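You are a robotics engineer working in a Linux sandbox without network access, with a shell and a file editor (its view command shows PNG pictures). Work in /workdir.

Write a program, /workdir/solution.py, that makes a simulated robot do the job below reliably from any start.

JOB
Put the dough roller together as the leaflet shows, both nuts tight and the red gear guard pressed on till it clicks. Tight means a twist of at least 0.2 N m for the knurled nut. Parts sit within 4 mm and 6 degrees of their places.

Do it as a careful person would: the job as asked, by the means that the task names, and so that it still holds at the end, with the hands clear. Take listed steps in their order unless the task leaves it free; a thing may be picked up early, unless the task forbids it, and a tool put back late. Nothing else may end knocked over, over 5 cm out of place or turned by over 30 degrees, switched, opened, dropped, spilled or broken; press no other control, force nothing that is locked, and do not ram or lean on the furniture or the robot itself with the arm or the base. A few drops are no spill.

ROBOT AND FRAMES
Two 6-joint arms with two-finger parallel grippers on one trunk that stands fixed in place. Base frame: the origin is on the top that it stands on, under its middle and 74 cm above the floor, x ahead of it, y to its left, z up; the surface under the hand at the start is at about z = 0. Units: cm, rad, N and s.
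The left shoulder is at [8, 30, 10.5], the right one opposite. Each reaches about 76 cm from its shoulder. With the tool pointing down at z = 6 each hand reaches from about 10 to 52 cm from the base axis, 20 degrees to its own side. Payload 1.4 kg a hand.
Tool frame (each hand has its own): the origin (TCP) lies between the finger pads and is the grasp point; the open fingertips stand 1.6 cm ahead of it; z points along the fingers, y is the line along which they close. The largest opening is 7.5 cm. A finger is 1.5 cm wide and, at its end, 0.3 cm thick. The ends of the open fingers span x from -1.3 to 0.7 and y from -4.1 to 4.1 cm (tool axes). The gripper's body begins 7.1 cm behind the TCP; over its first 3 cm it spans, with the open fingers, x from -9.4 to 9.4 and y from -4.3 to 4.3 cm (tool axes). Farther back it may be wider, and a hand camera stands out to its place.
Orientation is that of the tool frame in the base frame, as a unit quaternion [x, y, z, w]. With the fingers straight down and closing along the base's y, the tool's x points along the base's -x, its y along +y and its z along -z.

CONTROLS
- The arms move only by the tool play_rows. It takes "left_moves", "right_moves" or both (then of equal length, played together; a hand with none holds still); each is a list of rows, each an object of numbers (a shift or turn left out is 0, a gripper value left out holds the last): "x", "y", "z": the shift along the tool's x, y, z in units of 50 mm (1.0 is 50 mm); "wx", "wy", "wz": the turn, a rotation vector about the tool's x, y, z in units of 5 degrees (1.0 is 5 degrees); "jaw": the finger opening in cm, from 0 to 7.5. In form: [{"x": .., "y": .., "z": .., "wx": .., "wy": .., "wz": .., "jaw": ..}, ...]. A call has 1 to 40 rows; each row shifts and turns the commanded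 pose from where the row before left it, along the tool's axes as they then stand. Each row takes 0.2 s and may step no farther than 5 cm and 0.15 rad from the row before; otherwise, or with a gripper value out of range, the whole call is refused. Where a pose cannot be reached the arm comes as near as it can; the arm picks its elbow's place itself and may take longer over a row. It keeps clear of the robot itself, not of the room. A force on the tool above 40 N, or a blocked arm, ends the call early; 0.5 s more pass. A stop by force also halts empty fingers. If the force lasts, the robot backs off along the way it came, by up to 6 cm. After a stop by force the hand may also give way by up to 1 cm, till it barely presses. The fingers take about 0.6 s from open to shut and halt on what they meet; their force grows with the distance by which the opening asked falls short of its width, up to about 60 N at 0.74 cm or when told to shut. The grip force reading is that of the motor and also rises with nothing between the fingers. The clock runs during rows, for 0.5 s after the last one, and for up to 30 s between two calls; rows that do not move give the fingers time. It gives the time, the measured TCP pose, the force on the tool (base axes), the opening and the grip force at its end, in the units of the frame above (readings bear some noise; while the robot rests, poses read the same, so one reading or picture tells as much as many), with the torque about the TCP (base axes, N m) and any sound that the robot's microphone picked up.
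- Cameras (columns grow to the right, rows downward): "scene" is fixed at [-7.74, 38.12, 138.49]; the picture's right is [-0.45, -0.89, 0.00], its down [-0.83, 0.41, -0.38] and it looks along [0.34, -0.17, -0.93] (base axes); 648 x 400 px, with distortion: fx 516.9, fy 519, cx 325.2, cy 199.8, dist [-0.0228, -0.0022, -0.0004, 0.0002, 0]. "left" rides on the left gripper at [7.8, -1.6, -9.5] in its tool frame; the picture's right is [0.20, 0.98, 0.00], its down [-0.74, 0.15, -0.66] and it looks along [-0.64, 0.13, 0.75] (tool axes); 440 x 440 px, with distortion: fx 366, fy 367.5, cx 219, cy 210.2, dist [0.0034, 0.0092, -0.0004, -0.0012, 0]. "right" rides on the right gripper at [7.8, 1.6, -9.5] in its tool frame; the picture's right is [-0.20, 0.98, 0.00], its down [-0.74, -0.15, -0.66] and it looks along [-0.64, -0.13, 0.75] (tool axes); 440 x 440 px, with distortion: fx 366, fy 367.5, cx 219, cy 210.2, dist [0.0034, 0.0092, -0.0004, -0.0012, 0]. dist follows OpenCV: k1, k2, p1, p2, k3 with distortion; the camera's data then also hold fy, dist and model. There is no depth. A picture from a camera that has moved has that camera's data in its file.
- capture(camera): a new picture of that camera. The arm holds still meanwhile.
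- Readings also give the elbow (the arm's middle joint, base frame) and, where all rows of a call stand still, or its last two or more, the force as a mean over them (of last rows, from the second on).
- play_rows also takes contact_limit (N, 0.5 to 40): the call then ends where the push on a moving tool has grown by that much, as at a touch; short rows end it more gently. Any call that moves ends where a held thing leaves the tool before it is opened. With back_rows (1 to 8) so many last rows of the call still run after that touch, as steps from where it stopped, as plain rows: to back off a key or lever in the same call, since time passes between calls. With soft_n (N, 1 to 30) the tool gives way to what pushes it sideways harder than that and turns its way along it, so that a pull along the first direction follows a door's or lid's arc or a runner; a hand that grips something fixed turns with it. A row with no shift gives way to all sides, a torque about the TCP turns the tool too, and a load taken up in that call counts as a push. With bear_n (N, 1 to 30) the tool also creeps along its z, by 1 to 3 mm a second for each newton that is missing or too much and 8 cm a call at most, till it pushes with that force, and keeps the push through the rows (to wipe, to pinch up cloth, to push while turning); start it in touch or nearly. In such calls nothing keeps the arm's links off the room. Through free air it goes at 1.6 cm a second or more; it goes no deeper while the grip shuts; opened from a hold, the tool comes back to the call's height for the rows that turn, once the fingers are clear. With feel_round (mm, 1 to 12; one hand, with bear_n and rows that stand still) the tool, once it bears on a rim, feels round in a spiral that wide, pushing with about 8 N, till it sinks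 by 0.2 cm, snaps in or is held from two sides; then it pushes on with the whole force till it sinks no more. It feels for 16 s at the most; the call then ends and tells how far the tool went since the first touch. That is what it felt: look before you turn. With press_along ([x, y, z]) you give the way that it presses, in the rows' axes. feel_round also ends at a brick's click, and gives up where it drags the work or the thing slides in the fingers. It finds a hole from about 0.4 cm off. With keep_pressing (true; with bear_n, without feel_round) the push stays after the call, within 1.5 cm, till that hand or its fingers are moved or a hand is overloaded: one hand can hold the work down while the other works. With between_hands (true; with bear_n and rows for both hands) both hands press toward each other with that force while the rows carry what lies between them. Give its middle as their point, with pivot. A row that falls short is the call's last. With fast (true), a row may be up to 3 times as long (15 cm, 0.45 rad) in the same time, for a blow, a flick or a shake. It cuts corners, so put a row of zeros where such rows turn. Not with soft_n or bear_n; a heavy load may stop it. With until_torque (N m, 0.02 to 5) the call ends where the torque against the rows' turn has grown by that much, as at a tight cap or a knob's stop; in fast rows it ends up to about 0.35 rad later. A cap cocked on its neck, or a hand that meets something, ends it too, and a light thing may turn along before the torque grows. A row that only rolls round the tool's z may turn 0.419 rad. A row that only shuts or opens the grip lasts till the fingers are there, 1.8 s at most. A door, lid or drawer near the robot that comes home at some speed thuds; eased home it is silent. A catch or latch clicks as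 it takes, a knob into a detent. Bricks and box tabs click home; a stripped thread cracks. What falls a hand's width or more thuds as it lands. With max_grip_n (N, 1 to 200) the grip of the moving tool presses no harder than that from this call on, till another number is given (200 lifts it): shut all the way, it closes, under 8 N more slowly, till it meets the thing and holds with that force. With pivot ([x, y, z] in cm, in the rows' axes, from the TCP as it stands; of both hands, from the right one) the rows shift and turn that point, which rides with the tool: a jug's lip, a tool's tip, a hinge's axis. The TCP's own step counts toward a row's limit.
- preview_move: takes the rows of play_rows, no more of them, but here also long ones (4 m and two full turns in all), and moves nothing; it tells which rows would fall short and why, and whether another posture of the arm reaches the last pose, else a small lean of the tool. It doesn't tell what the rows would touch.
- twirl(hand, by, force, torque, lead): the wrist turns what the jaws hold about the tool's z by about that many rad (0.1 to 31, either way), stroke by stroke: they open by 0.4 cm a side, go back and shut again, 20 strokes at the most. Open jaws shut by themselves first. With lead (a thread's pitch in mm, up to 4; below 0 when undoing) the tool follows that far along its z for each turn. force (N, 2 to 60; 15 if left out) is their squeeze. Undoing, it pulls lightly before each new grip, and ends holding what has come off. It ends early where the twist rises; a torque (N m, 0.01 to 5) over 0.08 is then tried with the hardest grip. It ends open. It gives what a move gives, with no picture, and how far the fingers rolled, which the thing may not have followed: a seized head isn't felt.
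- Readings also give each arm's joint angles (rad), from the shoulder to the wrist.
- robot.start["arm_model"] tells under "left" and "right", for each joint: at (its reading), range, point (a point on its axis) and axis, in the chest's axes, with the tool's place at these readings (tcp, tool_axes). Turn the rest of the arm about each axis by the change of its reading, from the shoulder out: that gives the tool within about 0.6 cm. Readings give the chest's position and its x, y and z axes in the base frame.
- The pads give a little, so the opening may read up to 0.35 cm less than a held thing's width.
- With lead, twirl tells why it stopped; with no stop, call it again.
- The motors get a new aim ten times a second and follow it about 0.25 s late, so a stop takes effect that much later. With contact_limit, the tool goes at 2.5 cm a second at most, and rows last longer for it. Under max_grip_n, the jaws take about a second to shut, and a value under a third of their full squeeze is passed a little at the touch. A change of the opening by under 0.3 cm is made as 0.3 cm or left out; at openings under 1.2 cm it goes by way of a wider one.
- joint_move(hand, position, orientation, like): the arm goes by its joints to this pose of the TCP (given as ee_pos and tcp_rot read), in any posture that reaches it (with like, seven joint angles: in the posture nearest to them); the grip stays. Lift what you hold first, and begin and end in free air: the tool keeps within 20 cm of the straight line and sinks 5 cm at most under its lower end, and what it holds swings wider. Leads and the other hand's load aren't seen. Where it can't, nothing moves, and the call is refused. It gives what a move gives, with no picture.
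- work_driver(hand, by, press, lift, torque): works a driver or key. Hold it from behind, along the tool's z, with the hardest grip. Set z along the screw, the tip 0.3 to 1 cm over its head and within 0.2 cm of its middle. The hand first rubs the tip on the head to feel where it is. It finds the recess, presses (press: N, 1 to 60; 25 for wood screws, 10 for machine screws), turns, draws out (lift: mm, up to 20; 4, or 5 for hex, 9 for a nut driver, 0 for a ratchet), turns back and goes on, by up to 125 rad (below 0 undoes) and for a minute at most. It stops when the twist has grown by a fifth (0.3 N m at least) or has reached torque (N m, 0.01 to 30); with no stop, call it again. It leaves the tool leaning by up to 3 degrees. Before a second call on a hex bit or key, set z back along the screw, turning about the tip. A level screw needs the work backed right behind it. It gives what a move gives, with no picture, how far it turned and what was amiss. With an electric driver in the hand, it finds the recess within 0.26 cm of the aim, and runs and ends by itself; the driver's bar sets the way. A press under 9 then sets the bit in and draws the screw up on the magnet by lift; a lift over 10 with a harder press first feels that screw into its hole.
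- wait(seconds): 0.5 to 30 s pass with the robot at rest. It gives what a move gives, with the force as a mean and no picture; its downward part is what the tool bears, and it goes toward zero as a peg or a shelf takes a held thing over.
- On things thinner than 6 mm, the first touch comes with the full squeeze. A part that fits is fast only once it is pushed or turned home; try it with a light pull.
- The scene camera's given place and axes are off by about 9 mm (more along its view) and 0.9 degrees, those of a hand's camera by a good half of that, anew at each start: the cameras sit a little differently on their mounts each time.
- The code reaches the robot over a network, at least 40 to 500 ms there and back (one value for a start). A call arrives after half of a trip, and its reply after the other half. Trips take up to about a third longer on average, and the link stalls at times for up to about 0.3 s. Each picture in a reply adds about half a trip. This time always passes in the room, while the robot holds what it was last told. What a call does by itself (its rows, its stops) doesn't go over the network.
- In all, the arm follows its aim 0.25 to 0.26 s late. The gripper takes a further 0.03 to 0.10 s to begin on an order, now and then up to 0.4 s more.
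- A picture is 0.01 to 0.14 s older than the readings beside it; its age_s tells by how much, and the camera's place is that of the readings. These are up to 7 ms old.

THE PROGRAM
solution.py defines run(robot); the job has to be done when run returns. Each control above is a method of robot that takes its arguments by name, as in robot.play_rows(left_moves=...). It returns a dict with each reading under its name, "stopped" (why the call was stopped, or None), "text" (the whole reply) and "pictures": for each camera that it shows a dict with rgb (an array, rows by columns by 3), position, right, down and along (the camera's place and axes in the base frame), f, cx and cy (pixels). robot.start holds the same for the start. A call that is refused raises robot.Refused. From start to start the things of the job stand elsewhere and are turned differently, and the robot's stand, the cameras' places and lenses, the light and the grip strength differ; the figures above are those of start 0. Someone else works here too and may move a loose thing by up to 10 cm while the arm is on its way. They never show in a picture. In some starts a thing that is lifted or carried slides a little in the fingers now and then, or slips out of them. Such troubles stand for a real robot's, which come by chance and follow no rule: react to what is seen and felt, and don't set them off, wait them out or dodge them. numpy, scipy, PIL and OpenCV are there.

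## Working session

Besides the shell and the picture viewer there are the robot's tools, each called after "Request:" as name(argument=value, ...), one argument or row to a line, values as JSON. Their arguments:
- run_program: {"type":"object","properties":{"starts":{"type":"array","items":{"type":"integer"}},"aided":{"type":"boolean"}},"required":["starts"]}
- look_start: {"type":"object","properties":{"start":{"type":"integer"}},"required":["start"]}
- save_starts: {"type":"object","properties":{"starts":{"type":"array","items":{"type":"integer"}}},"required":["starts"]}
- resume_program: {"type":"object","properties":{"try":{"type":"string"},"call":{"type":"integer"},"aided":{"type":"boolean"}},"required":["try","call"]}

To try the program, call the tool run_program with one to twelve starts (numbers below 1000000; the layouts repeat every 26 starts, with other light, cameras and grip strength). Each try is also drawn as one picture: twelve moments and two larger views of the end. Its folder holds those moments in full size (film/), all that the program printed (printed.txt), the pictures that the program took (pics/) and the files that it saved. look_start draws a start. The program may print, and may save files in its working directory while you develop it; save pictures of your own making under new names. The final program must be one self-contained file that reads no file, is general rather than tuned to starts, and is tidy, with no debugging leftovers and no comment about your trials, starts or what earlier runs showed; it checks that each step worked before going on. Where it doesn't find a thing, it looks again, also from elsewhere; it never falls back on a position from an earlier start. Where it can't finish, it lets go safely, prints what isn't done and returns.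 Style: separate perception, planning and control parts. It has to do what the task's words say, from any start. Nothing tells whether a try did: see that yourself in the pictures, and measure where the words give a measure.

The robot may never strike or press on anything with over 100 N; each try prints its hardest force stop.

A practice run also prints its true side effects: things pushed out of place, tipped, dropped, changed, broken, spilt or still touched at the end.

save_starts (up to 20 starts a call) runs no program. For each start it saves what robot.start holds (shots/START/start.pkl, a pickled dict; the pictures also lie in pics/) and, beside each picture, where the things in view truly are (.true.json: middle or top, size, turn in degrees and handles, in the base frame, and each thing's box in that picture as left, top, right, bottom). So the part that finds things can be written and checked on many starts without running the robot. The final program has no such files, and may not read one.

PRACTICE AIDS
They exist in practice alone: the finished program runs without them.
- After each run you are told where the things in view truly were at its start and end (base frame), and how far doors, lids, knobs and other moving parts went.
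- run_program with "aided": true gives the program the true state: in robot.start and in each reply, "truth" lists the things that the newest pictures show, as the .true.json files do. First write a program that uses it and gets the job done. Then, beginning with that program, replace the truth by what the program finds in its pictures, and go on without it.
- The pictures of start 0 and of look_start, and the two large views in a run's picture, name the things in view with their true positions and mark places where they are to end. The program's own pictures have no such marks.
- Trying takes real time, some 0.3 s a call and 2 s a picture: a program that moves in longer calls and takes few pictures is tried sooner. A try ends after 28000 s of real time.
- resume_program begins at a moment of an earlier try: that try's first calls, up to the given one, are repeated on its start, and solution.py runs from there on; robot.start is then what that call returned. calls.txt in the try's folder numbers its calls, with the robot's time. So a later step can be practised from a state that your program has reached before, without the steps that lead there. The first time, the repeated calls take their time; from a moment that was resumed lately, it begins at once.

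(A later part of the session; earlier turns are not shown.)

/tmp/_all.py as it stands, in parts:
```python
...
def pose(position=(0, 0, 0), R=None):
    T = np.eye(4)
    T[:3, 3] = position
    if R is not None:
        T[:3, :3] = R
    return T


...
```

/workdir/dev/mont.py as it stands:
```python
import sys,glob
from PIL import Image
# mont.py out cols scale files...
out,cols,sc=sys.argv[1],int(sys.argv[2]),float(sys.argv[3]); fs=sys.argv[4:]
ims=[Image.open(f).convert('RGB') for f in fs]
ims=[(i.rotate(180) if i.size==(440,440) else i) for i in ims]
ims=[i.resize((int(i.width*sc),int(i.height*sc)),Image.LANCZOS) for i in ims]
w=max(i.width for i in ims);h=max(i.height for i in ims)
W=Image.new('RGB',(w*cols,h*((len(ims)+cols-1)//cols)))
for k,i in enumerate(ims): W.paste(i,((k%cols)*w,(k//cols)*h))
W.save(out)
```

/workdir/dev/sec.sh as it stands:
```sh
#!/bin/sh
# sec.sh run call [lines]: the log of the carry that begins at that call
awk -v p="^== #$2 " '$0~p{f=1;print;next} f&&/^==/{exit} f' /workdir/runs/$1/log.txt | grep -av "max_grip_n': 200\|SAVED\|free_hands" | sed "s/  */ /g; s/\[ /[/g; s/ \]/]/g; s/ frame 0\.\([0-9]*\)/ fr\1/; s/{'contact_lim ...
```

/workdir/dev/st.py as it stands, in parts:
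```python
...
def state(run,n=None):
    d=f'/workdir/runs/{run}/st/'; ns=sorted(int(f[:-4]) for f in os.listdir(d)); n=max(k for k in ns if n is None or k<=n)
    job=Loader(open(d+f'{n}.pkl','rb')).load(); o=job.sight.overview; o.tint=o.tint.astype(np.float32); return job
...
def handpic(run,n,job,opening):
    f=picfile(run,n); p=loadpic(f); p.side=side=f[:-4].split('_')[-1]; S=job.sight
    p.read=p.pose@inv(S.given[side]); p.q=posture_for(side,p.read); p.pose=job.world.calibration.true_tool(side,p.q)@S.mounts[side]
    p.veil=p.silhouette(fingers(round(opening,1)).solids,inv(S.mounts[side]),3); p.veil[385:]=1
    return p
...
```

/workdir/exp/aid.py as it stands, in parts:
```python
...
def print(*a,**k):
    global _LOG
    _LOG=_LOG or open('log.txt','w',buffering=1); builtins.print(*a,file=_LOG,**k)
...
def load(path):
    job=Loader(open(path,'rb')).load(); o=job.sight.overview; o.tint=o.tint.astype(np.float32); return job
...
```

```bash
cd /workdir; dev/sec.sh 032_start26 581 30 | cut -c1-140; dev/sec.sh 032_start26 581 80 | tail -14 | cut -c1-140; echo; dev/sec.sh 032_start26 856 26| cut -c1-140; echo;  dev/sec.sh 032_start26 973 30| cut -c1-140
```

```text
== #581 t1291 carry plate right cost 5.9 final from [60.1 -12.9 -0.4 -73.5 0.7] to [25. 23.9 7.6 6.5 0.] grip [-5.6 -0.6 2.4 -112.2 112.2 26
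 #583 thing plate True 0.76/382 [60. -12.9 -0.4 -73.4 0.7]
 #586 felt miss [0.12 0.12 0.51] [-2.3 -0.4 -0.3]
 #590 held True 0.75/283 [0.69 -5.59 2.53 112.44 -112.06 -26.82]
 off z9.3 [-0.16 -0.11 0.18] 0.6deg fr00/0 F [1. -0.4 -0.5]
 #593 tap 
 #593 r {} [19.69, 22.18, 12.79] F [0.7, -0.6, 0.0] M [0.05, 0.03, 0.04] o 0.3 {'right hand out of reach, approached as far as the arm can':
 #594 held True 0.77/179 [0.69 -5.58 2.5 112.31 -111.79 -27.29]
 off z7.6 [-0.03 -0.01 2.42] 1.7deg fr00/0 F [0.7 -0.6 0.]
 bias [-0.01 -1.01 0.7]
 off z9.3 [-0.03 1. 0.01] 1.7deg fr00/0 F [0.7 -0.6 0.]
 off z9.3 [-0.12 0.28 -0.29] 0.2deg fr00/0 F [-1.3 -1.5 -0.9]
 off z9.3 [-0.07 0.24 -0.25] 0.2deg fr00/0 F [-0.4 0.2 -2.2]
 #600 tap 
 #600 r {} [19.85, 21.48, 13.26] F [0.6, 2.0, -1.3] M [0.02, 0.0, -0.06] o 0.3 {'right hand out of reach, approached as far as the arm can':
 off z7.6 [-0.03 0.35 2.07] 1.2deg fr00/0 F [0.6 2. -1.3]
 #602 tap 0.6
 off z7.6 [0.26 0.25 1.21] 2.1deg fr00/0 F [-1.7 0.2 -1.2]
 #604 tap 
 off z7.6 [0.28 0.27 1.19] 1.8deg fr00/0 F [0.5 4.4 0.6]
 #606 tap 
 off z7.6 [0.21 0.26 1.37] 2.5deg fr00/0 F [1.7 5.6 1.6]
 #608 tap 0.6
 off z7.6 [0.03 0.28 1.56] 3.5deg fr00/0 F [-1.1 -0.6 -2.4]
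 #610 tap 
 off z7.6 [0. 0.31 1.6] 3.2deg fr00/0 F [1.7 6.6 1.4]
 #612 tap 
 #613 held True 0.76/73 [0.7 -5.58 2.5 112.14 -111.77 -27.57]
 off z7.6 [-0.01 0.23 1.8] 3.5deg fr00/0 F [0.6 7.7 2.1]
 #614 tap 0.6
 #622 tap 
 #623 held True 0.75/129 [0.64 -5.58 2.57 113.05 -112.29 -26.35]
 off z7.6 [0.05 0.19 2.17] 5.6deg fr00/0 F [-0.3 7. 1.5]
 #624 tap 
 off z7.6 [0.01 0.2 2.45] 6.2deg fr00/0 F [1.1 10.5 2.4]
 #626 felt miss [0.47 -0.78 0.64] [-1.6 -4.6 -1.9]
Setback: the plate does not go in
 #627 felt miss [-0.16 0. -1.95] [1.4 1.7 -5.2]
 #628 r {} r9 the arm was blocked [20.12, 21.29, 12.53] F [-0.5, -0.7, -4.0] M [-0.11, 0.05, 0.02] o 0.3 
 #629 r lim6 r4 touch [20.06, 21.12, 13.46] F [0.2, -0.6, -2.6] M [-0.04, 0.06, 0.03] o 0.3 
 #630 r lim6 r2 touch [19.88, 21.1, 13.35] F [-0.8, 0.2, -0.6] M [-0.02, 0.07, 0.04] o 0.3 
Setback: the right arm was stopped: stopped in row 9 (right hand): the arm was blocked; the commanded pose is now the measured one
 #637 recognise plate True 0.72/600 [25.2 23.1 8.5 8.4 24.8] UNLIKE
 #639 recognise plate True 0.71/622 [25.2 23.3 8.5 8.6 24.3] 

== #856 t1877 carry plate left cost 2.9 final from [28.1 38.3 0. 70. 0.6] to [24.9 23.9 7.6 -173.4 0.] grip [5.6 -0.1 2.3 127.3 127.3 0.] 0.
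 #858 thing plate True 0.74/389 [28.2 38.3 0.1 70.5 1.1]
 #862 felt miss [-0.08 0.07 -0.5] [1.4 -0.4 -1.8]
 #863 held True 0.80/275 [0.22 -5.6 2.29 -127.1 -127.21 0.32]
 off z9.3 [-0.07 0.18 1.47] 1.1deg fr80/84 F [1.2 -1.1 1.]
 off z9.3 [-0.18 0.01 -0.08] 0.3deg fr42/31 F [1.3 0.4 1.7]
 #868 tap 
 off z7.6 [-0.01 -0.01 1.12] 0.3deg fr32/28 F [0.3 1. 6.1]
 #870 tap 
 off z7.6 [0.13 0.01 1.14] 0.4deg fr82/21 F [0.8 -1. 5.9]
 #872 tap 0.6
 off z7.6 [-0.14 -0.13 1.08] 1.0deg fr37/27 F [-1.6 0.2 4.8]
 #874 tap 
 off z7.6 [-0.11 -0.11 1.1] 0.8deg fr51/42 F [1.5 -1.8 8.1]
 #876 tap 
 off z7.6 [0.07 0.01 1.15] 0.9deg fr68/20 F [1.6 -0.2 6.2]
 #878 tap 0.6
 off z7.6 [-0.09 -0.05 1.11] 1.5deg fr35/28 F [0.2 -0.8 5.9]
 #880 tap 
 off z7.6 [-0.03 -0.08 1.08] 0.9deg fr55/92 F [0.3 -0.6 7.1]
 #882 tap 
 off z7.6 [-0.05 0.07 1.11] 1.0deg fr36/29 F [-0.5 -1.4 8.1]
 #884 tap 0.6
 off z7.6 [0.01 -0.19 1.08] 1.8deg fr51/16 F [-2.1 0.4 6.1]
 #886 tap 
 #887 held True 0.81/240 [0.25 -5.61 2.23 -126.74 -126.97 1.05]

== #973 t2164 carry plate left cost 3.4 final from [28.2 38.2 0.1 -110.2 0.9] to [24.9 23.9 7.6 -173.4 0.] grip [-5.6 -1.2 2.4 -122. 122. 10
 #975 thing plate True 0.76/388 [28.1 38.2 0.1 -109.9 0.9]
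 #979 felt miss [-0.11 -0.03 -0.48] [1. 0.2 -2.3]
 #980 held True 0.80/257 [-0.43 -5.61 2.63 122.01 -121.96 -10.89]
 off z9.3 [0.43 0.54 1.59] 1.3deg fr72/211 F [1.7 -0.7 0.7]
 off z9.3 [0.09 -0.05 0.05] 0.5deg fr73/186 F [1.3 0.2 0.8]
 #985 tap 
 off z7.6 [0. -0.08 0.43] 0.7deg fr76/192 F [0. 0.8 0.1]
 #988 held True 0.77/251 [-0.43 -5.62 2.58 121.95 -122.26 -11.19]
 off z7.6 [-0.09 -0.08 -0.12] 1.0deg fr74/189 F [-2.5 -1.1 0.7]
 #991 frame l 0.54/298 [25.3 17. 0.6 7.2 3.1]
 #991 thing plate True 0.74/347 [24.5 23.5 7.6 8. 0.6]
 off_seat [-0.37 -0.24 -0.36 1.93 -2.38 0.75]
 #994 frame l 0.62/448 [25.8 16.9 0.2 8.9 1.4]
 #994 thing plate True 0.76/624 [24.8 23.4 7.6 8.2 0.5]
 off_seat [0.14 -0.15 -0.1 0.62 0.55 -0.68]
The dough roller is assembled.
END calls 995 pics 359 t 2202.2 cpu 213 {'add': 10, 'take_stock': 11, 'parking': 2, 'find_path': 38, '__init__': 7, 'about_to_be_shut_in': 3
```

```bash
cd /workdir; dev/sec.sh 032_start29 552 6 | cut -c1-190; dev/sec.sh 032_start29 559 3| cut -c1-190; dev/sec.sh 032_start30 597 4| cut -c1-190; dev/sec.sh 032_start29 184 22| cut -c1-140;  dev/sec.sh 032_start32 17 12| cut -c1-170; dev/sec.sh 032_start41 464 14| cut -c1-330; dev/sec.sh 032_start41 548 8| cut -c1-330
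```

```text
== #552 t1187 carry plate left cost 6.2 final from [50.3 9.1 1.2 -148.8 12.1] to [22.8 39.1 7.6 -88.9 0.] grip [-5.6 -1.8 2.4 -109.2 109.2 31.3] 0.4
 #554 thing plate False 0.21/334 [50.3 9.1 1.2 -148.8 12.1]
Setback: the plate is not where the hand expects it
 #559 recognise plate True 0.70/693 [50.2 9.1 1.4 -149.2 12.] 
== #559 t1207 carry plate left cost 6.1 final from [50.2 9.1 1.4 30.8 12.] to [22.8 39.1 7.6 91.1 0.] grip [5.6 0.9 2.4 106.7 106.7 -34.7] 0.4
 #561 thing plate False 0.20/318 [50.2 9.1 1.4 30.8 12.]
Setback: the plate is not where the hand expects it
== #597 t1228 carry plate left cost 5.8 final from [52.9 -2. 1.2 51.4 3.7] to [24.8 33.2 7.6 -173.8 0.] grip [-5.6 0.6 2.4 112.2 112.2 -26.9] 0.4
 #599 thing plate False 0.18/413 [52.9 -2. 1.2 51.4 3.7]
Setback: the plate is not where the hand expects it
 #604 recognise plate True 0.73/666 [52.8 -2. 1.3 -128.8 3.6] 
== #184 t358 carry handwheel roll left cost 3.4 final from [44. 66.1 4.4 -82.9 14.8] to [29.5 39.2 10.3 -89.1 15.] grip [0.2 0. 0.7 179.3 0.
 #186 thing handwheel roll True 0.55/551 [43.9 66. 5.3 -82.4 14.8]
 #191 felt miss [-0.57 -0.68 -2.09] [-2. -2.6 -5.5]
 #192 held True 0.60/449 [-0.14 0.01 0.61 -179.31 -0.09 15.69]
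 off z13.1 [0.37 -0.6 0.27] 1.7deg fr75/372 F [0.5 0. -2.9]
 off z13.1 [0.13 -0.1 0.1] 0.8deg fr72/364 F [1.6 -0.5 -2.9]
 #197 tap 
 off z10.3 [-0.13 0.12 1.8] 0.2deg fr72/368 F [1. -0.5 -3.8]
 #199 l lim8 r6 touch [29.35, 38.49, 10.33] F [0.1, 0.8, 0.6] M [-0.05, 0.05, -0.03] o 3.96 
 #200 felt miss [0.08 -0.02 0.53] [0.8 1.6 3.5]
 off z10.3 [-0.12 0.1 0.1] 0.7deg fr67/360 F [0.8 1.6 3.5]
 #204 frame l 0.71/449 [29.5 39.3 0. -89. 0.2]
 #204 thing handwheel roll True 0.66/396 [29.5 38.9 10.9 -89.8 1.5]
 off_seat [0.4 -0.01 0.62 -0. -1.47 -0.76]
Setback: the handwheel roll does not sit in its place
 #209 recognise handwheel roll True 0.55/920 [28.6 40.4 11.5 -87.2 1.5] 
== #17 t47 carry nut left cost 10.2 stop from [14.4 29.8 0.7 -126.5 3.2] to [18. 14. 0. 52.8 0.] grip [-0.9 0. 2. 173.9 0. 46.6] 2.7
 #19 l {} [15.39, 30.56, 6.82] F [-0.2, 1.2, 0.0] M [0.02, 0.0, -0.02] o 4.5 {'left hand out of reach, approached as far as the arm can': "row 17 (row 17: the arm would m
 #20 thing nut False 0.07/264 [14.4 29.8 0.7 -126.5 3.2]
Setback: the nut is not where the hand expects it
 #23 - nut [14.4 29.8 0.7 -126.5 3.2]
 #23 + nut [14.7 27. -0. 15. 0.]
 #25 recognise nut True 0.78/345 [14.8 30.7 0.5 -15.5 2.4] UNLIKE
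 #27 recognise nut True 0.80/335 [14.5 29.8 0.7 -17.7 3.1] 
== #464 t974 carry plate left cost 3.5 final from [37.1 -17.2 0.7 -22.2 1.7] to [42. 29.5 7.6 89.6 0.] grip [-5.6 1.2 2.4 122. 122. -10.7] 0.4
 #466 thing plate True 0.71/415 [37.6 -18.2 2.4 -22.6 3.7]
 #469 l {} [32.71, -16.87, 8.17] F [-4.2, 4.5, -3.5] M [-0.67, -0.32, 0.02] o 2.17 {'left hand out of reach, approached as far as the arm can': 'row 2 (row 2: joint 4 at 
 #469 settle miss [0.35 -0.78 0.55] () [-4.2 4.5 -3.5]
 #470 felt miss [-2.46 4.47 -0.27] [2.4 -3.4 -0.1]
 #471 felt miss [0.71 -0.74 0.45] [2.3 -5.3 0.4]
 #472 settle miss [0.13 -0.21 0.25] (12,) [-4. 4.9 -1.3]
Setback: the fingers missed the plate
 #476 l {} [37.11, -14.51, 7.49] F [0.1, 0.4, -2.8] M [-0.37, -0.26, -0.04] o 2.2 {'left hand out of reach, approached as far as the arm can': 'row 3 (row 3: joint 4 at i
 #477 l {} [41.63, -10.79, 11.89] F [0.8, -1.0, -1.3] M [-0.33, -0.35, 0.0] o 2.2 {'left hand out of reach, approached as far as the arm can': 'row 3 (row 3: joint 4 at i
 #478 l {} [50.59, 2.17, 14.25] F [3.9, -3.3, -0.1] M [-0.31, -0.46, -0.06] o 2.2 {'left hand out of reach, approached as far as the arm can': 'row 6 (row 6: joint 4 at i
Setback: the left arm fell short
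 #479 l {} [50.92, 1.98, 15.41] F [-5.1, 2.1, -4.5] M [-0.41, -0.63, -0.03] o 2.2 {'left hand out of reach, approached as far as the arm can': 'row 1 (row 1: joint 4 at i
 #480 l {} [52.18, 10.19, 17.25] F [3.2, -0.6, -0.3] M [-0.22, -0.42, -0.04] o 2.2 {'left hand out of reach, approached as far as the arm can': 'row 4 (row 4: joint 4 at 
== #548 t1149 carry plate left cost 7.5 final from [52.7 -5.4 1.2 101.5 8.4] to [28.4 29.6 7.6 86.5 0.] grip [5.6 1.9 2.4 106.7 106.7 -34.7] 0.4
 #549 r {} [53.77, -16.71, 15.67] F [-8.9, -2.8, -8.4] M [0.29, -0.85, 0.05] o 7.46 {'right hand out of reach, approached as far as the arm can': 'row 5 (row 5: joint 4 a
 #550 r {} [53.45, -23.85, 16.91] F [0.3, -0.7, -1.8] M [0.09, -0.68, 0.0] o 7.46 {'right hand out of reach, approached as far as the arm can': 'row 4 (row 4: joint 4 at 
 #551 r {} [52.91, -28.7, 18.04] F [-0.9, -0.2, -3.1] M [0.04, -0.71, -0.03] o 7.46 {'right hand out of reach, approached as far as the arm can': 'row 3 (row 3: joint 4 a
Setback: the right arm fell short
 #552 r {} [52.91, -28.8, 18.2] F [5.7, 0.6, 0.6] M [0.08, -0.6, -0.01] o 7.46 {'right hand out of reach, approached as far as the arm can': 'row 1 (row 1: joint 4 at its
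 #553 r {} [51.03, -34.23, 19.58] F [1.1, -0.5, -2.1] M [-0.06, -0.66, 0.0] o 7.46 {'right hand out of reach, approached as far as the arm can': 'row 3 (row 3: joint 4 at
 #554 r {} [44.41, -44.16, 21.79] F [0.8, -0.5, -2.7] M [-0.17, -0.52, 0.05] o 7.46 {'right hand out of reach, approached as far as the arm can': 'row 5 (row 5: joint 4 a
```

```bash
cd /workdir; python dev/mont.py /tmp/m.png 2 0.6 runs/032_start29/ov/554.jpg runs/032_start30/ov/599.jpg runs/032_start32/ov/20.jpg runs/032_start32/ov/27.jpg; cd dev; python - <<'E'
from st import *
for r,n in (('032_start41',560),('032_start32',60),('032_start32',700),('032_start26',900),('032_start31',620),('032_start54',300)):
    w=state(r,n).world
    print(r,n,[(s,np.degrees(e[:6]).round(1).tolist(),e[6:].round(1).tolist()) for s,e in w.calibration.errors.items()])
job=state('032_start32',23)
for n in (17,20,25,27):
    p=handpic('032_start32',n,job,7.5); print(n,p.side,p.q.round(2),p.read[:3,3].round(1),p.pose[:3,3].round(1))
job=state('032_start41',560)
for n in (464,466,548):
    p=handpic('032_start41',n,job,7.5); print(n,p.side,p.q.round(2),p.read[:3,3].round(1))
import pickle; print([ (j['range']) for j in pickle.load(open('/workdir/shots/0/start.pkl','rb'))['arm_model']['left']['joints']])
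E
```

```text
032_start41 560 [('left', [3.5, -0.3, 0.3, 3.4, 2.9, 1.0], [0.6, 1.0, -0.3]), ('right', [0.9, 1.6, 0.7, 5.5, 1.6, 2.6], [0.8, -0.6, 0.0])]
032_start32 60 [('left', [0.1, -0.5, -0.1, -2.3, 0.1, -2.3], [-0.8, -0.0, 0.0]), ('right', [0.0, -0.0, 0.0, -0.0, -0.0, 0.0], [0.0, -0.0, 0.0])]
032_start32 700 [('left', [-0.1, -0.5, -0.2, -2.4, 0.2, -2.2], [-1.0, 0.0, -0.1]), ('right', [-1.6, 2.2, -1.6, 3.3, -2.1, -6.3], [0.4, -0.2, 0.1])]
032_start26 900 [('left', [-0.3, -0.2, 1.1, 2.8, 1.4, -0.6], [1.2, -0.0, -0.0]), ('right', [0.3, 1.3, -0.9, -0.7, 0.6, -2.2], [-0.5, -0.1, 0.1])]
032_start31 620 [('left', [0.2, 0.4, -0.1, -2.2, 0.3, 1.9], [-0.8, 0.4, 0.3]), ('right', [0.4, -1.4, 2.4, -5.0, -0.4, 1.6], [-0.6, -0.6, 0.1])]
032_start54 300 [('left', [-0.7, 0.5, -0.3, 1.5, -1.3, -1.7], [0.2, 0.1, -0.1]), ('right', [0.1, 0.2, 0.1, -0.6, 0.6, 1.4], [-0.5, -0.1, -0.1])]
17 right [1.25 0.47 1.37 0.79 1.23 0.88] [12.4 17.7 12.8] [ 6.1 10.5 20.8]
20 left [-0.53 -0.05  2.33  1.36  1.42  0.43] [15.3 30.6  6.8] [15.4 27.7 17.3]
25 right [1.18 0.28 1.95 0.12 1.1  1.24] [13.1 16.6 10.2] [ 6.8  9.2 18.2]
27 right [1.25 0.47 1.36 0.81 1.23 0.87] [12.4 17.6 12.9] [ 6.1 10.4 21. ]
464 left [ 0.97  0.75  0.8   1.24  1.49 -1.  ] [ 36.5 -10.3  12.6]
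466 left [ 1.06  1.08  0.43  1.38  1.38 -0.91] [ 32.2 -15.8   5.8]
548 right [0.52 0.87 0.59 1.3  1.65 0.39] [50.3 -4.4 12. ]Traceback (most recent call last):
  File "<stdin>", line 11, in <module>
KeyError: 'joints'
```

View /tmp/m.png

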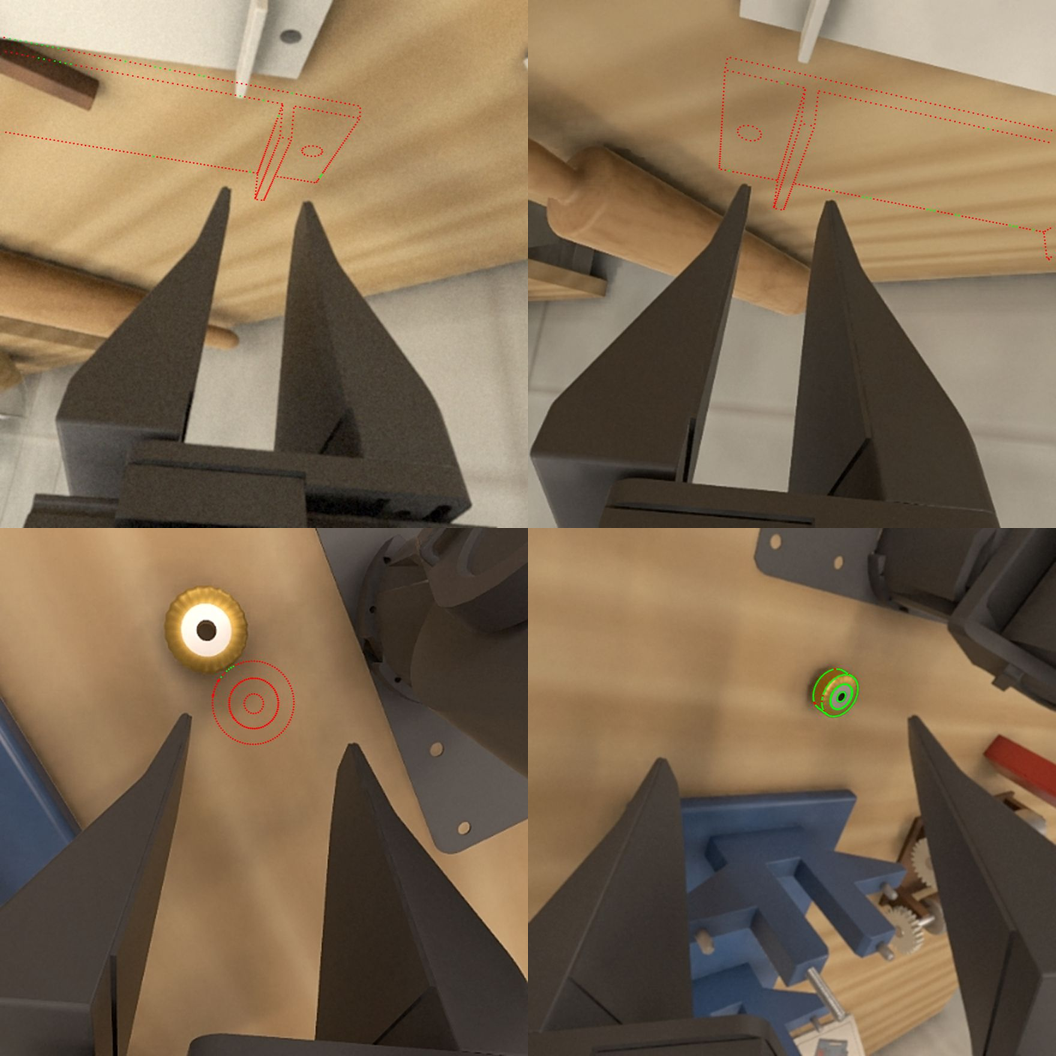

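```bash
cd /workdir; ls; wc -l src/*.py; cat mk.sh; cat src/b_kinematics.py
```

```text
dev
exp
mk.sh
old
pics
resume.txt
runs
shots
solution.py
src
start0
   246 src/a_geometry.py
   163 src/b_kinematics.py
   255 src/c_parts.py
   224 src/d_edges.py
   173 src/d_tints.py
    63 src/e_calibration.py
   101 src/f_world.py
   244 src/g_sight.py
   217 src/h_space.py
   261 src/i_grips.py
   196 src/j_arms.py
   155 src/k_scout.py
   204 src/l_handler.py
   129 src/m_job.py
  2631 total
#!/bin/sh
# mk.sh [final]: builds solution.py from src (with the dev spy unless "final")
cd /workdir
if [ "$1" = final ]; then cat src/*.py > solution.py; else cat src/*.py exp/aid.py > solution.py; fi
python -c "import solution" && wc -l solution.py


# ======================================================================================
# The robot's build
# ======================================================================================

SIDES = {'left': 1, 'right': -1}
JOINT_RANGE = np.array([[-2.58, 3.01], [-1.53, 2.05], [0.27, 3.05], [-1.535, 1.535], [0.035, 3.1], [-2.059, 2.059]])
UPPER_ARM, FOREARM, WRIST = 26.4, np.array([24.5, 0.0, 6.0]), 7.4
HAND = np.array([-4.4, 0.0, -16.63])
DOWN = np.diag([-1.0, 1.0, -1.0])
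FULL_OPENING = 7.5
FINGERTIP = 1.64


def other_side(side):
    return 'left' if side == 'right' else 'right'


def shoulder(side):
    return np.array([6.0, 30.0 * SIDES[side], 10.495])


def turns(axis, angles):
    """A stack of rotations about one of the three axes."""
    c, s = np.cos(angles), np.sin(angles)
    R = np.zeros(np.shape(angles) + (3, 3))
    i, j = (axis + 1) % 3, (axis + 2) % 3
    R[..., axis, axis], R[..., i, i], R[..., j, j], R[..., j, i], R[..., i, j] = 1, c, c, s, -s
    return R


def chain(side, q):
    """The tool's pose and the places of shoulder, elbow and the two wrist joints, for one or many postures."""
    q, s = np.moveaxis(np.asarray(q, float), -1, 0), SIDES[side]
    R = turns(2, -s * q[0])
    joints = [shoulder(side) + R @ [2.0, 0, 0]]
    for angle, link in ((q[1], [0, 0, UPPER_ARM]), (q[2] - np.pi / 2, FOREARM), (q[3] - np.pi / 2, [0, 0, -WRIST])):
        R = R @ turns(1, angle)
        joints.append(joints[-1] + R @ link)
    R = R @ turns(0, s * (q[4] - np.pi / 2)) @ turns(2, s * q[5])
    T = np.zeros(R.shape[:-2] + (4, 4))
    T[..., :3, :3], T[..., :3, 3], T[..., 3, 3] = R @ DOWN, joints[-1] + R @ HAND, 1
    return T, np.stack(joints, -2)


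def tool_at(side, q):
    return chain(side, q)[0]


def posture_for(side, T):
    """The joint angles for one or many tool poses; not a number where the arm is too short."""
    s, R = SIDES[side], T[..., :3, :3] @ DOWN
    wrist = T[..., :3, 3] - R @ HAND - shoulder(side)
    bearing = np.arctan2(wrist[..., 1], wrist[..., 0])
    R = turns(2, -bearing) @ R
    roll = -np.arcsin(np.clip(R[..., 1, 2], -1, 1))
    pitch, spin = np.arctan2(R[..., 0, 2], R[..., 2, 2]), np.arctan2(R[..., 1, 0], R[..., 1, 1])
    out = np.hypot(wrist[..., 0], wrist[..., 1]) - 2 + WRIST * np.sin(pitch)
    up = wrist[..., 2] + WRIST * np.cos(pitch)
    fore = np.linalg.norm(FOREARM)
    cosine = (out ** 2 + up ** 2 - UPPER_ARM ** 2 - fore ** 2) / (2 * UPPER_ARM * fore)
    bend = np.arccos(np.where(np.abs(cosine) <= 1, cosine, np.nan))
    lean = np.arctan2(out, up) - np.arctan2(fore * np.sin(bend), UPPER_ARM + fore * np.cos(bend))
    elbow = bend + np.arctan2(FOREARM[2], FOREARM[0])
    return np.stack([-s * bearing, lean, elbow, pitch + np.pi - lean - elbow, np.pi / 2 + s * roll, s * spin], -1)


def leeway(q):
    """How far a posture is from the nearest end of a joint's range."""
    return np.nan_to_num(np.minimum(q - JOINT_RANGE[:, 0], JOINT_RANGE[:, 1] - q).min(-1), nan=-1.0)


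def pointing(yaw, pitch=0.0):
    """The tool's axes with the fingers down, leaning by the pitch toward the yaw's direction."""
    return rot_z(yaw) @ DOWN @ rot_y(-pitch)


# Sections through a finger: z, its two bounds in x, and its inner and outer face beyond half the opening.
FINGER_SECTIONS = np.array([
    [1.64, -0.405, 0.662, 0.0, 0.28], [0.5, -1.473, 0.667, 0.0, 0.49], [-0.8, -2.627, 0.671, 0.063, 0.697],
    [-2.0, -3.725, 0.676, 0.142, 1.137], [-3.2, -4.803, 0.681, 0.214, 1.651], [-4.4, -6.553, 0.685, 0.299, 2.141],
    [-5.5, -8.583, 0.69, 0.225, 2.653]])


@functools.lru_cache(200)
def fingers(opening):
    solids = []
    for s in (-1, 1):
        rings = [ring([(x, s * (opening / 2 + y)) for x, y in ((x0, y0), (x1, y0), (x1, y1), (x0, y1))], 2, z)
                 for z, x0, x1, y0, y1 in FINGER_SECTIONS]
        solids += [Solid(low, high, 'hand') for low, high in zip(rings, rings[1:])]
    return Shape(solids, spacing=0.12)


def beam(start, end, half_width):
    """A box around the line between two points."""
    along = unit(np.array(end, float) - start)
    u = unit(np.cross(along, [0.01, 0.02, 1.0]))
    square = half_width * (circle((0, 0), 1.08, 8) @ [u, np.cross(along, u)])
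    return Solid(start + square - along * half_width * 0.7, end + square + along * half_width * 0.7, 'arm')


def hand_solids(side, opening):
    """The gripper with its camera, in the tool's axes."""
    y = -1.6 * SIDES[side]
    wide = max(4.3, opening / 2 + 2.7)
    return fingers(round(opening, 1)).solids + [
        box((-9.4, 0.7), (-4.3, 4.3), (-10.1, -6.3), 'hand'), rod((-4.4, 0), 3.4, 2, -20, -10.1, 'hand', sides=8),
        prism([(8.6, -8.5), (6.7, -10.1), (8.3, -12.0), (10.2, -10.4)], 1, y - 1.5, y + 1.5, 'hand'),
        beam(np.array([-2, 0, -13.5]), np.array([7, y, -11.2]), 1.0)
    ] + [box((-9.2, 0.7), (s * opening / 2, s * wide), (-7.1, -5.5), 'hand') for s in BOTH]


def arm_solids(side, q, opening):
    T, joints = chain(side, q)
    plane = rot_z(-SIDES[side] * q[0])
    bend = joints[1] + plane @ rot_y(q[1] + q[2] - np.pi / 2) @ (FOREARM * UP)
    motor = joints[3] + plane @ rot_y(q[1:4].sum() - np.pi) @ [6.0, 0, 0]
    line = [*joints[:2], bend, *joints[2:], motor]
    links = [beam(a, b, width) for a, b, width in zip(line, line[1:], (4.2, 5.2, 4.2, 3.6, 3.4))]
    return links + [solid.moved(T) for solid in hand_solids(side, opening)]


FEET = Shape([box((2.5, 9.5), (y - 9.95, y + 9.95), (0, 0.2), 'arm') for y in (-30, 30)] + [rod((0, 0), 5.0, 2, 0, 4, 'arm')], spacing=0.5)
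COLUMNS = [rod(shoulder(side)[:2], 4.8, 2, 0, 14, 'arm', sides=12) for side in SIDES]
MAST = [beam(4 * UP, np.array([-16, 0, 56]), 3.0), beam(np.array([-16, 0, 56]), np.array([-9, 0, 72]), 3.0),
        box((-16, -5), (-6, 6), (62, 75), 'arm')]


@functools.lru_cache(200)
def hand_balls(side, opening):
    """The hand as a cluster of balls (x, y, z, radius), which is how the robot keeps it clear of itself."""
    tip, front, back = np.array([[0.2, 0, 1.15, 0.4], [0.15, 1.85, -6.3, 0.9], [-8.5, 1.45, -6.3, 1.3]]) + [0, opening / 2, 0, 0]
    half = np.vstack([np.linspace(tip, front, 6), np.linspace(tip, back, 8)[1:], np.linspace(front, back, 5)[1:-1],
                      np.linspace([-6.65, 0.8, -8.45, 3.25], [-0.45, 3.8, -8.35, 0.7], 4)])
    camera = np.vstack([np.linspace([0.7, -1, -13.6, 0.6], [8.5, -1.85, -11.6, 1.75], 5), [8.1, -1.75, -10.2, 1.25]])
    return np.vstack([half, half * [1, -1, 1, 1], camera * [1, SIDES[side], 1, 1], np.linspace([-4.4, 0, -11, 3.2], [-4.1, 0, -17, 3.5], 3)])


def capsule_gaps(points, start, end, radius, end_radius=None):
    along = end - start
    share = np.clip(((points - start) * along).sum(-1) / (along * along).sum(-1), 0, 1)
    return np.linalg.norm(points - start - share[..., None] * along, axis=-1) - radius - share * ((end_radius or radius) - radius)


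def body_gaps(points, side, postures, other):
    """How far points, a cloud for each posture of one arm, are from the zones that the robot keeps clear round its feet,
    its mast, that arm's upper part and the other arm in its posture (if None, only its shoulder)."""
    x, y, z = np.moveaxis(points, -1, 0)
    gaps = [np.linalg.norm(np.maximum(0, [np.abs(x - 5.9) - 1.05, np.abs(np.abs(y) - 30) - 8.25, z - 4.15]), axis=0) - 3.0,
            np.maximum(np.hypot(x, y) - 5.05, z - 4.95), capsule_gaps(points, np.array([3, 0, 3.6]), np.array([-19, 0, 55]), 2.0)]
    for name, q in ((side, postures), (other_side(side), None if other is None else other[None])):
        if q is None:
            gaps.append(capsule_gaps(points, shoulder(name), shoulder(name) + UPPER_ARM * UP, 5.5))
            continue
        tool, joints = chain(name, q)
        plane, joints = turns(2, -SIDES[name] * q[:, 0]), joints[:, :, None]
        motor = [shoulder(name) + (plane @ [1.1, s * 2.0, -0.8])[:, None] for s in BOTH]
        gaps += [capsule_gaps(points, *motor, 3.95), capsule_gaps(points, joints[:, 0], joints[:, 1], 4.25, 3.45)]
        if name != side:
            gaps += [capsule_gaps(points, joints[:, 1], joints[:, 2], 6.5), capsule_gaps(points, joints[:, 2], tool[:, None, :3, 3], 11.0)]
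    return np.min(gaps, 0)
```

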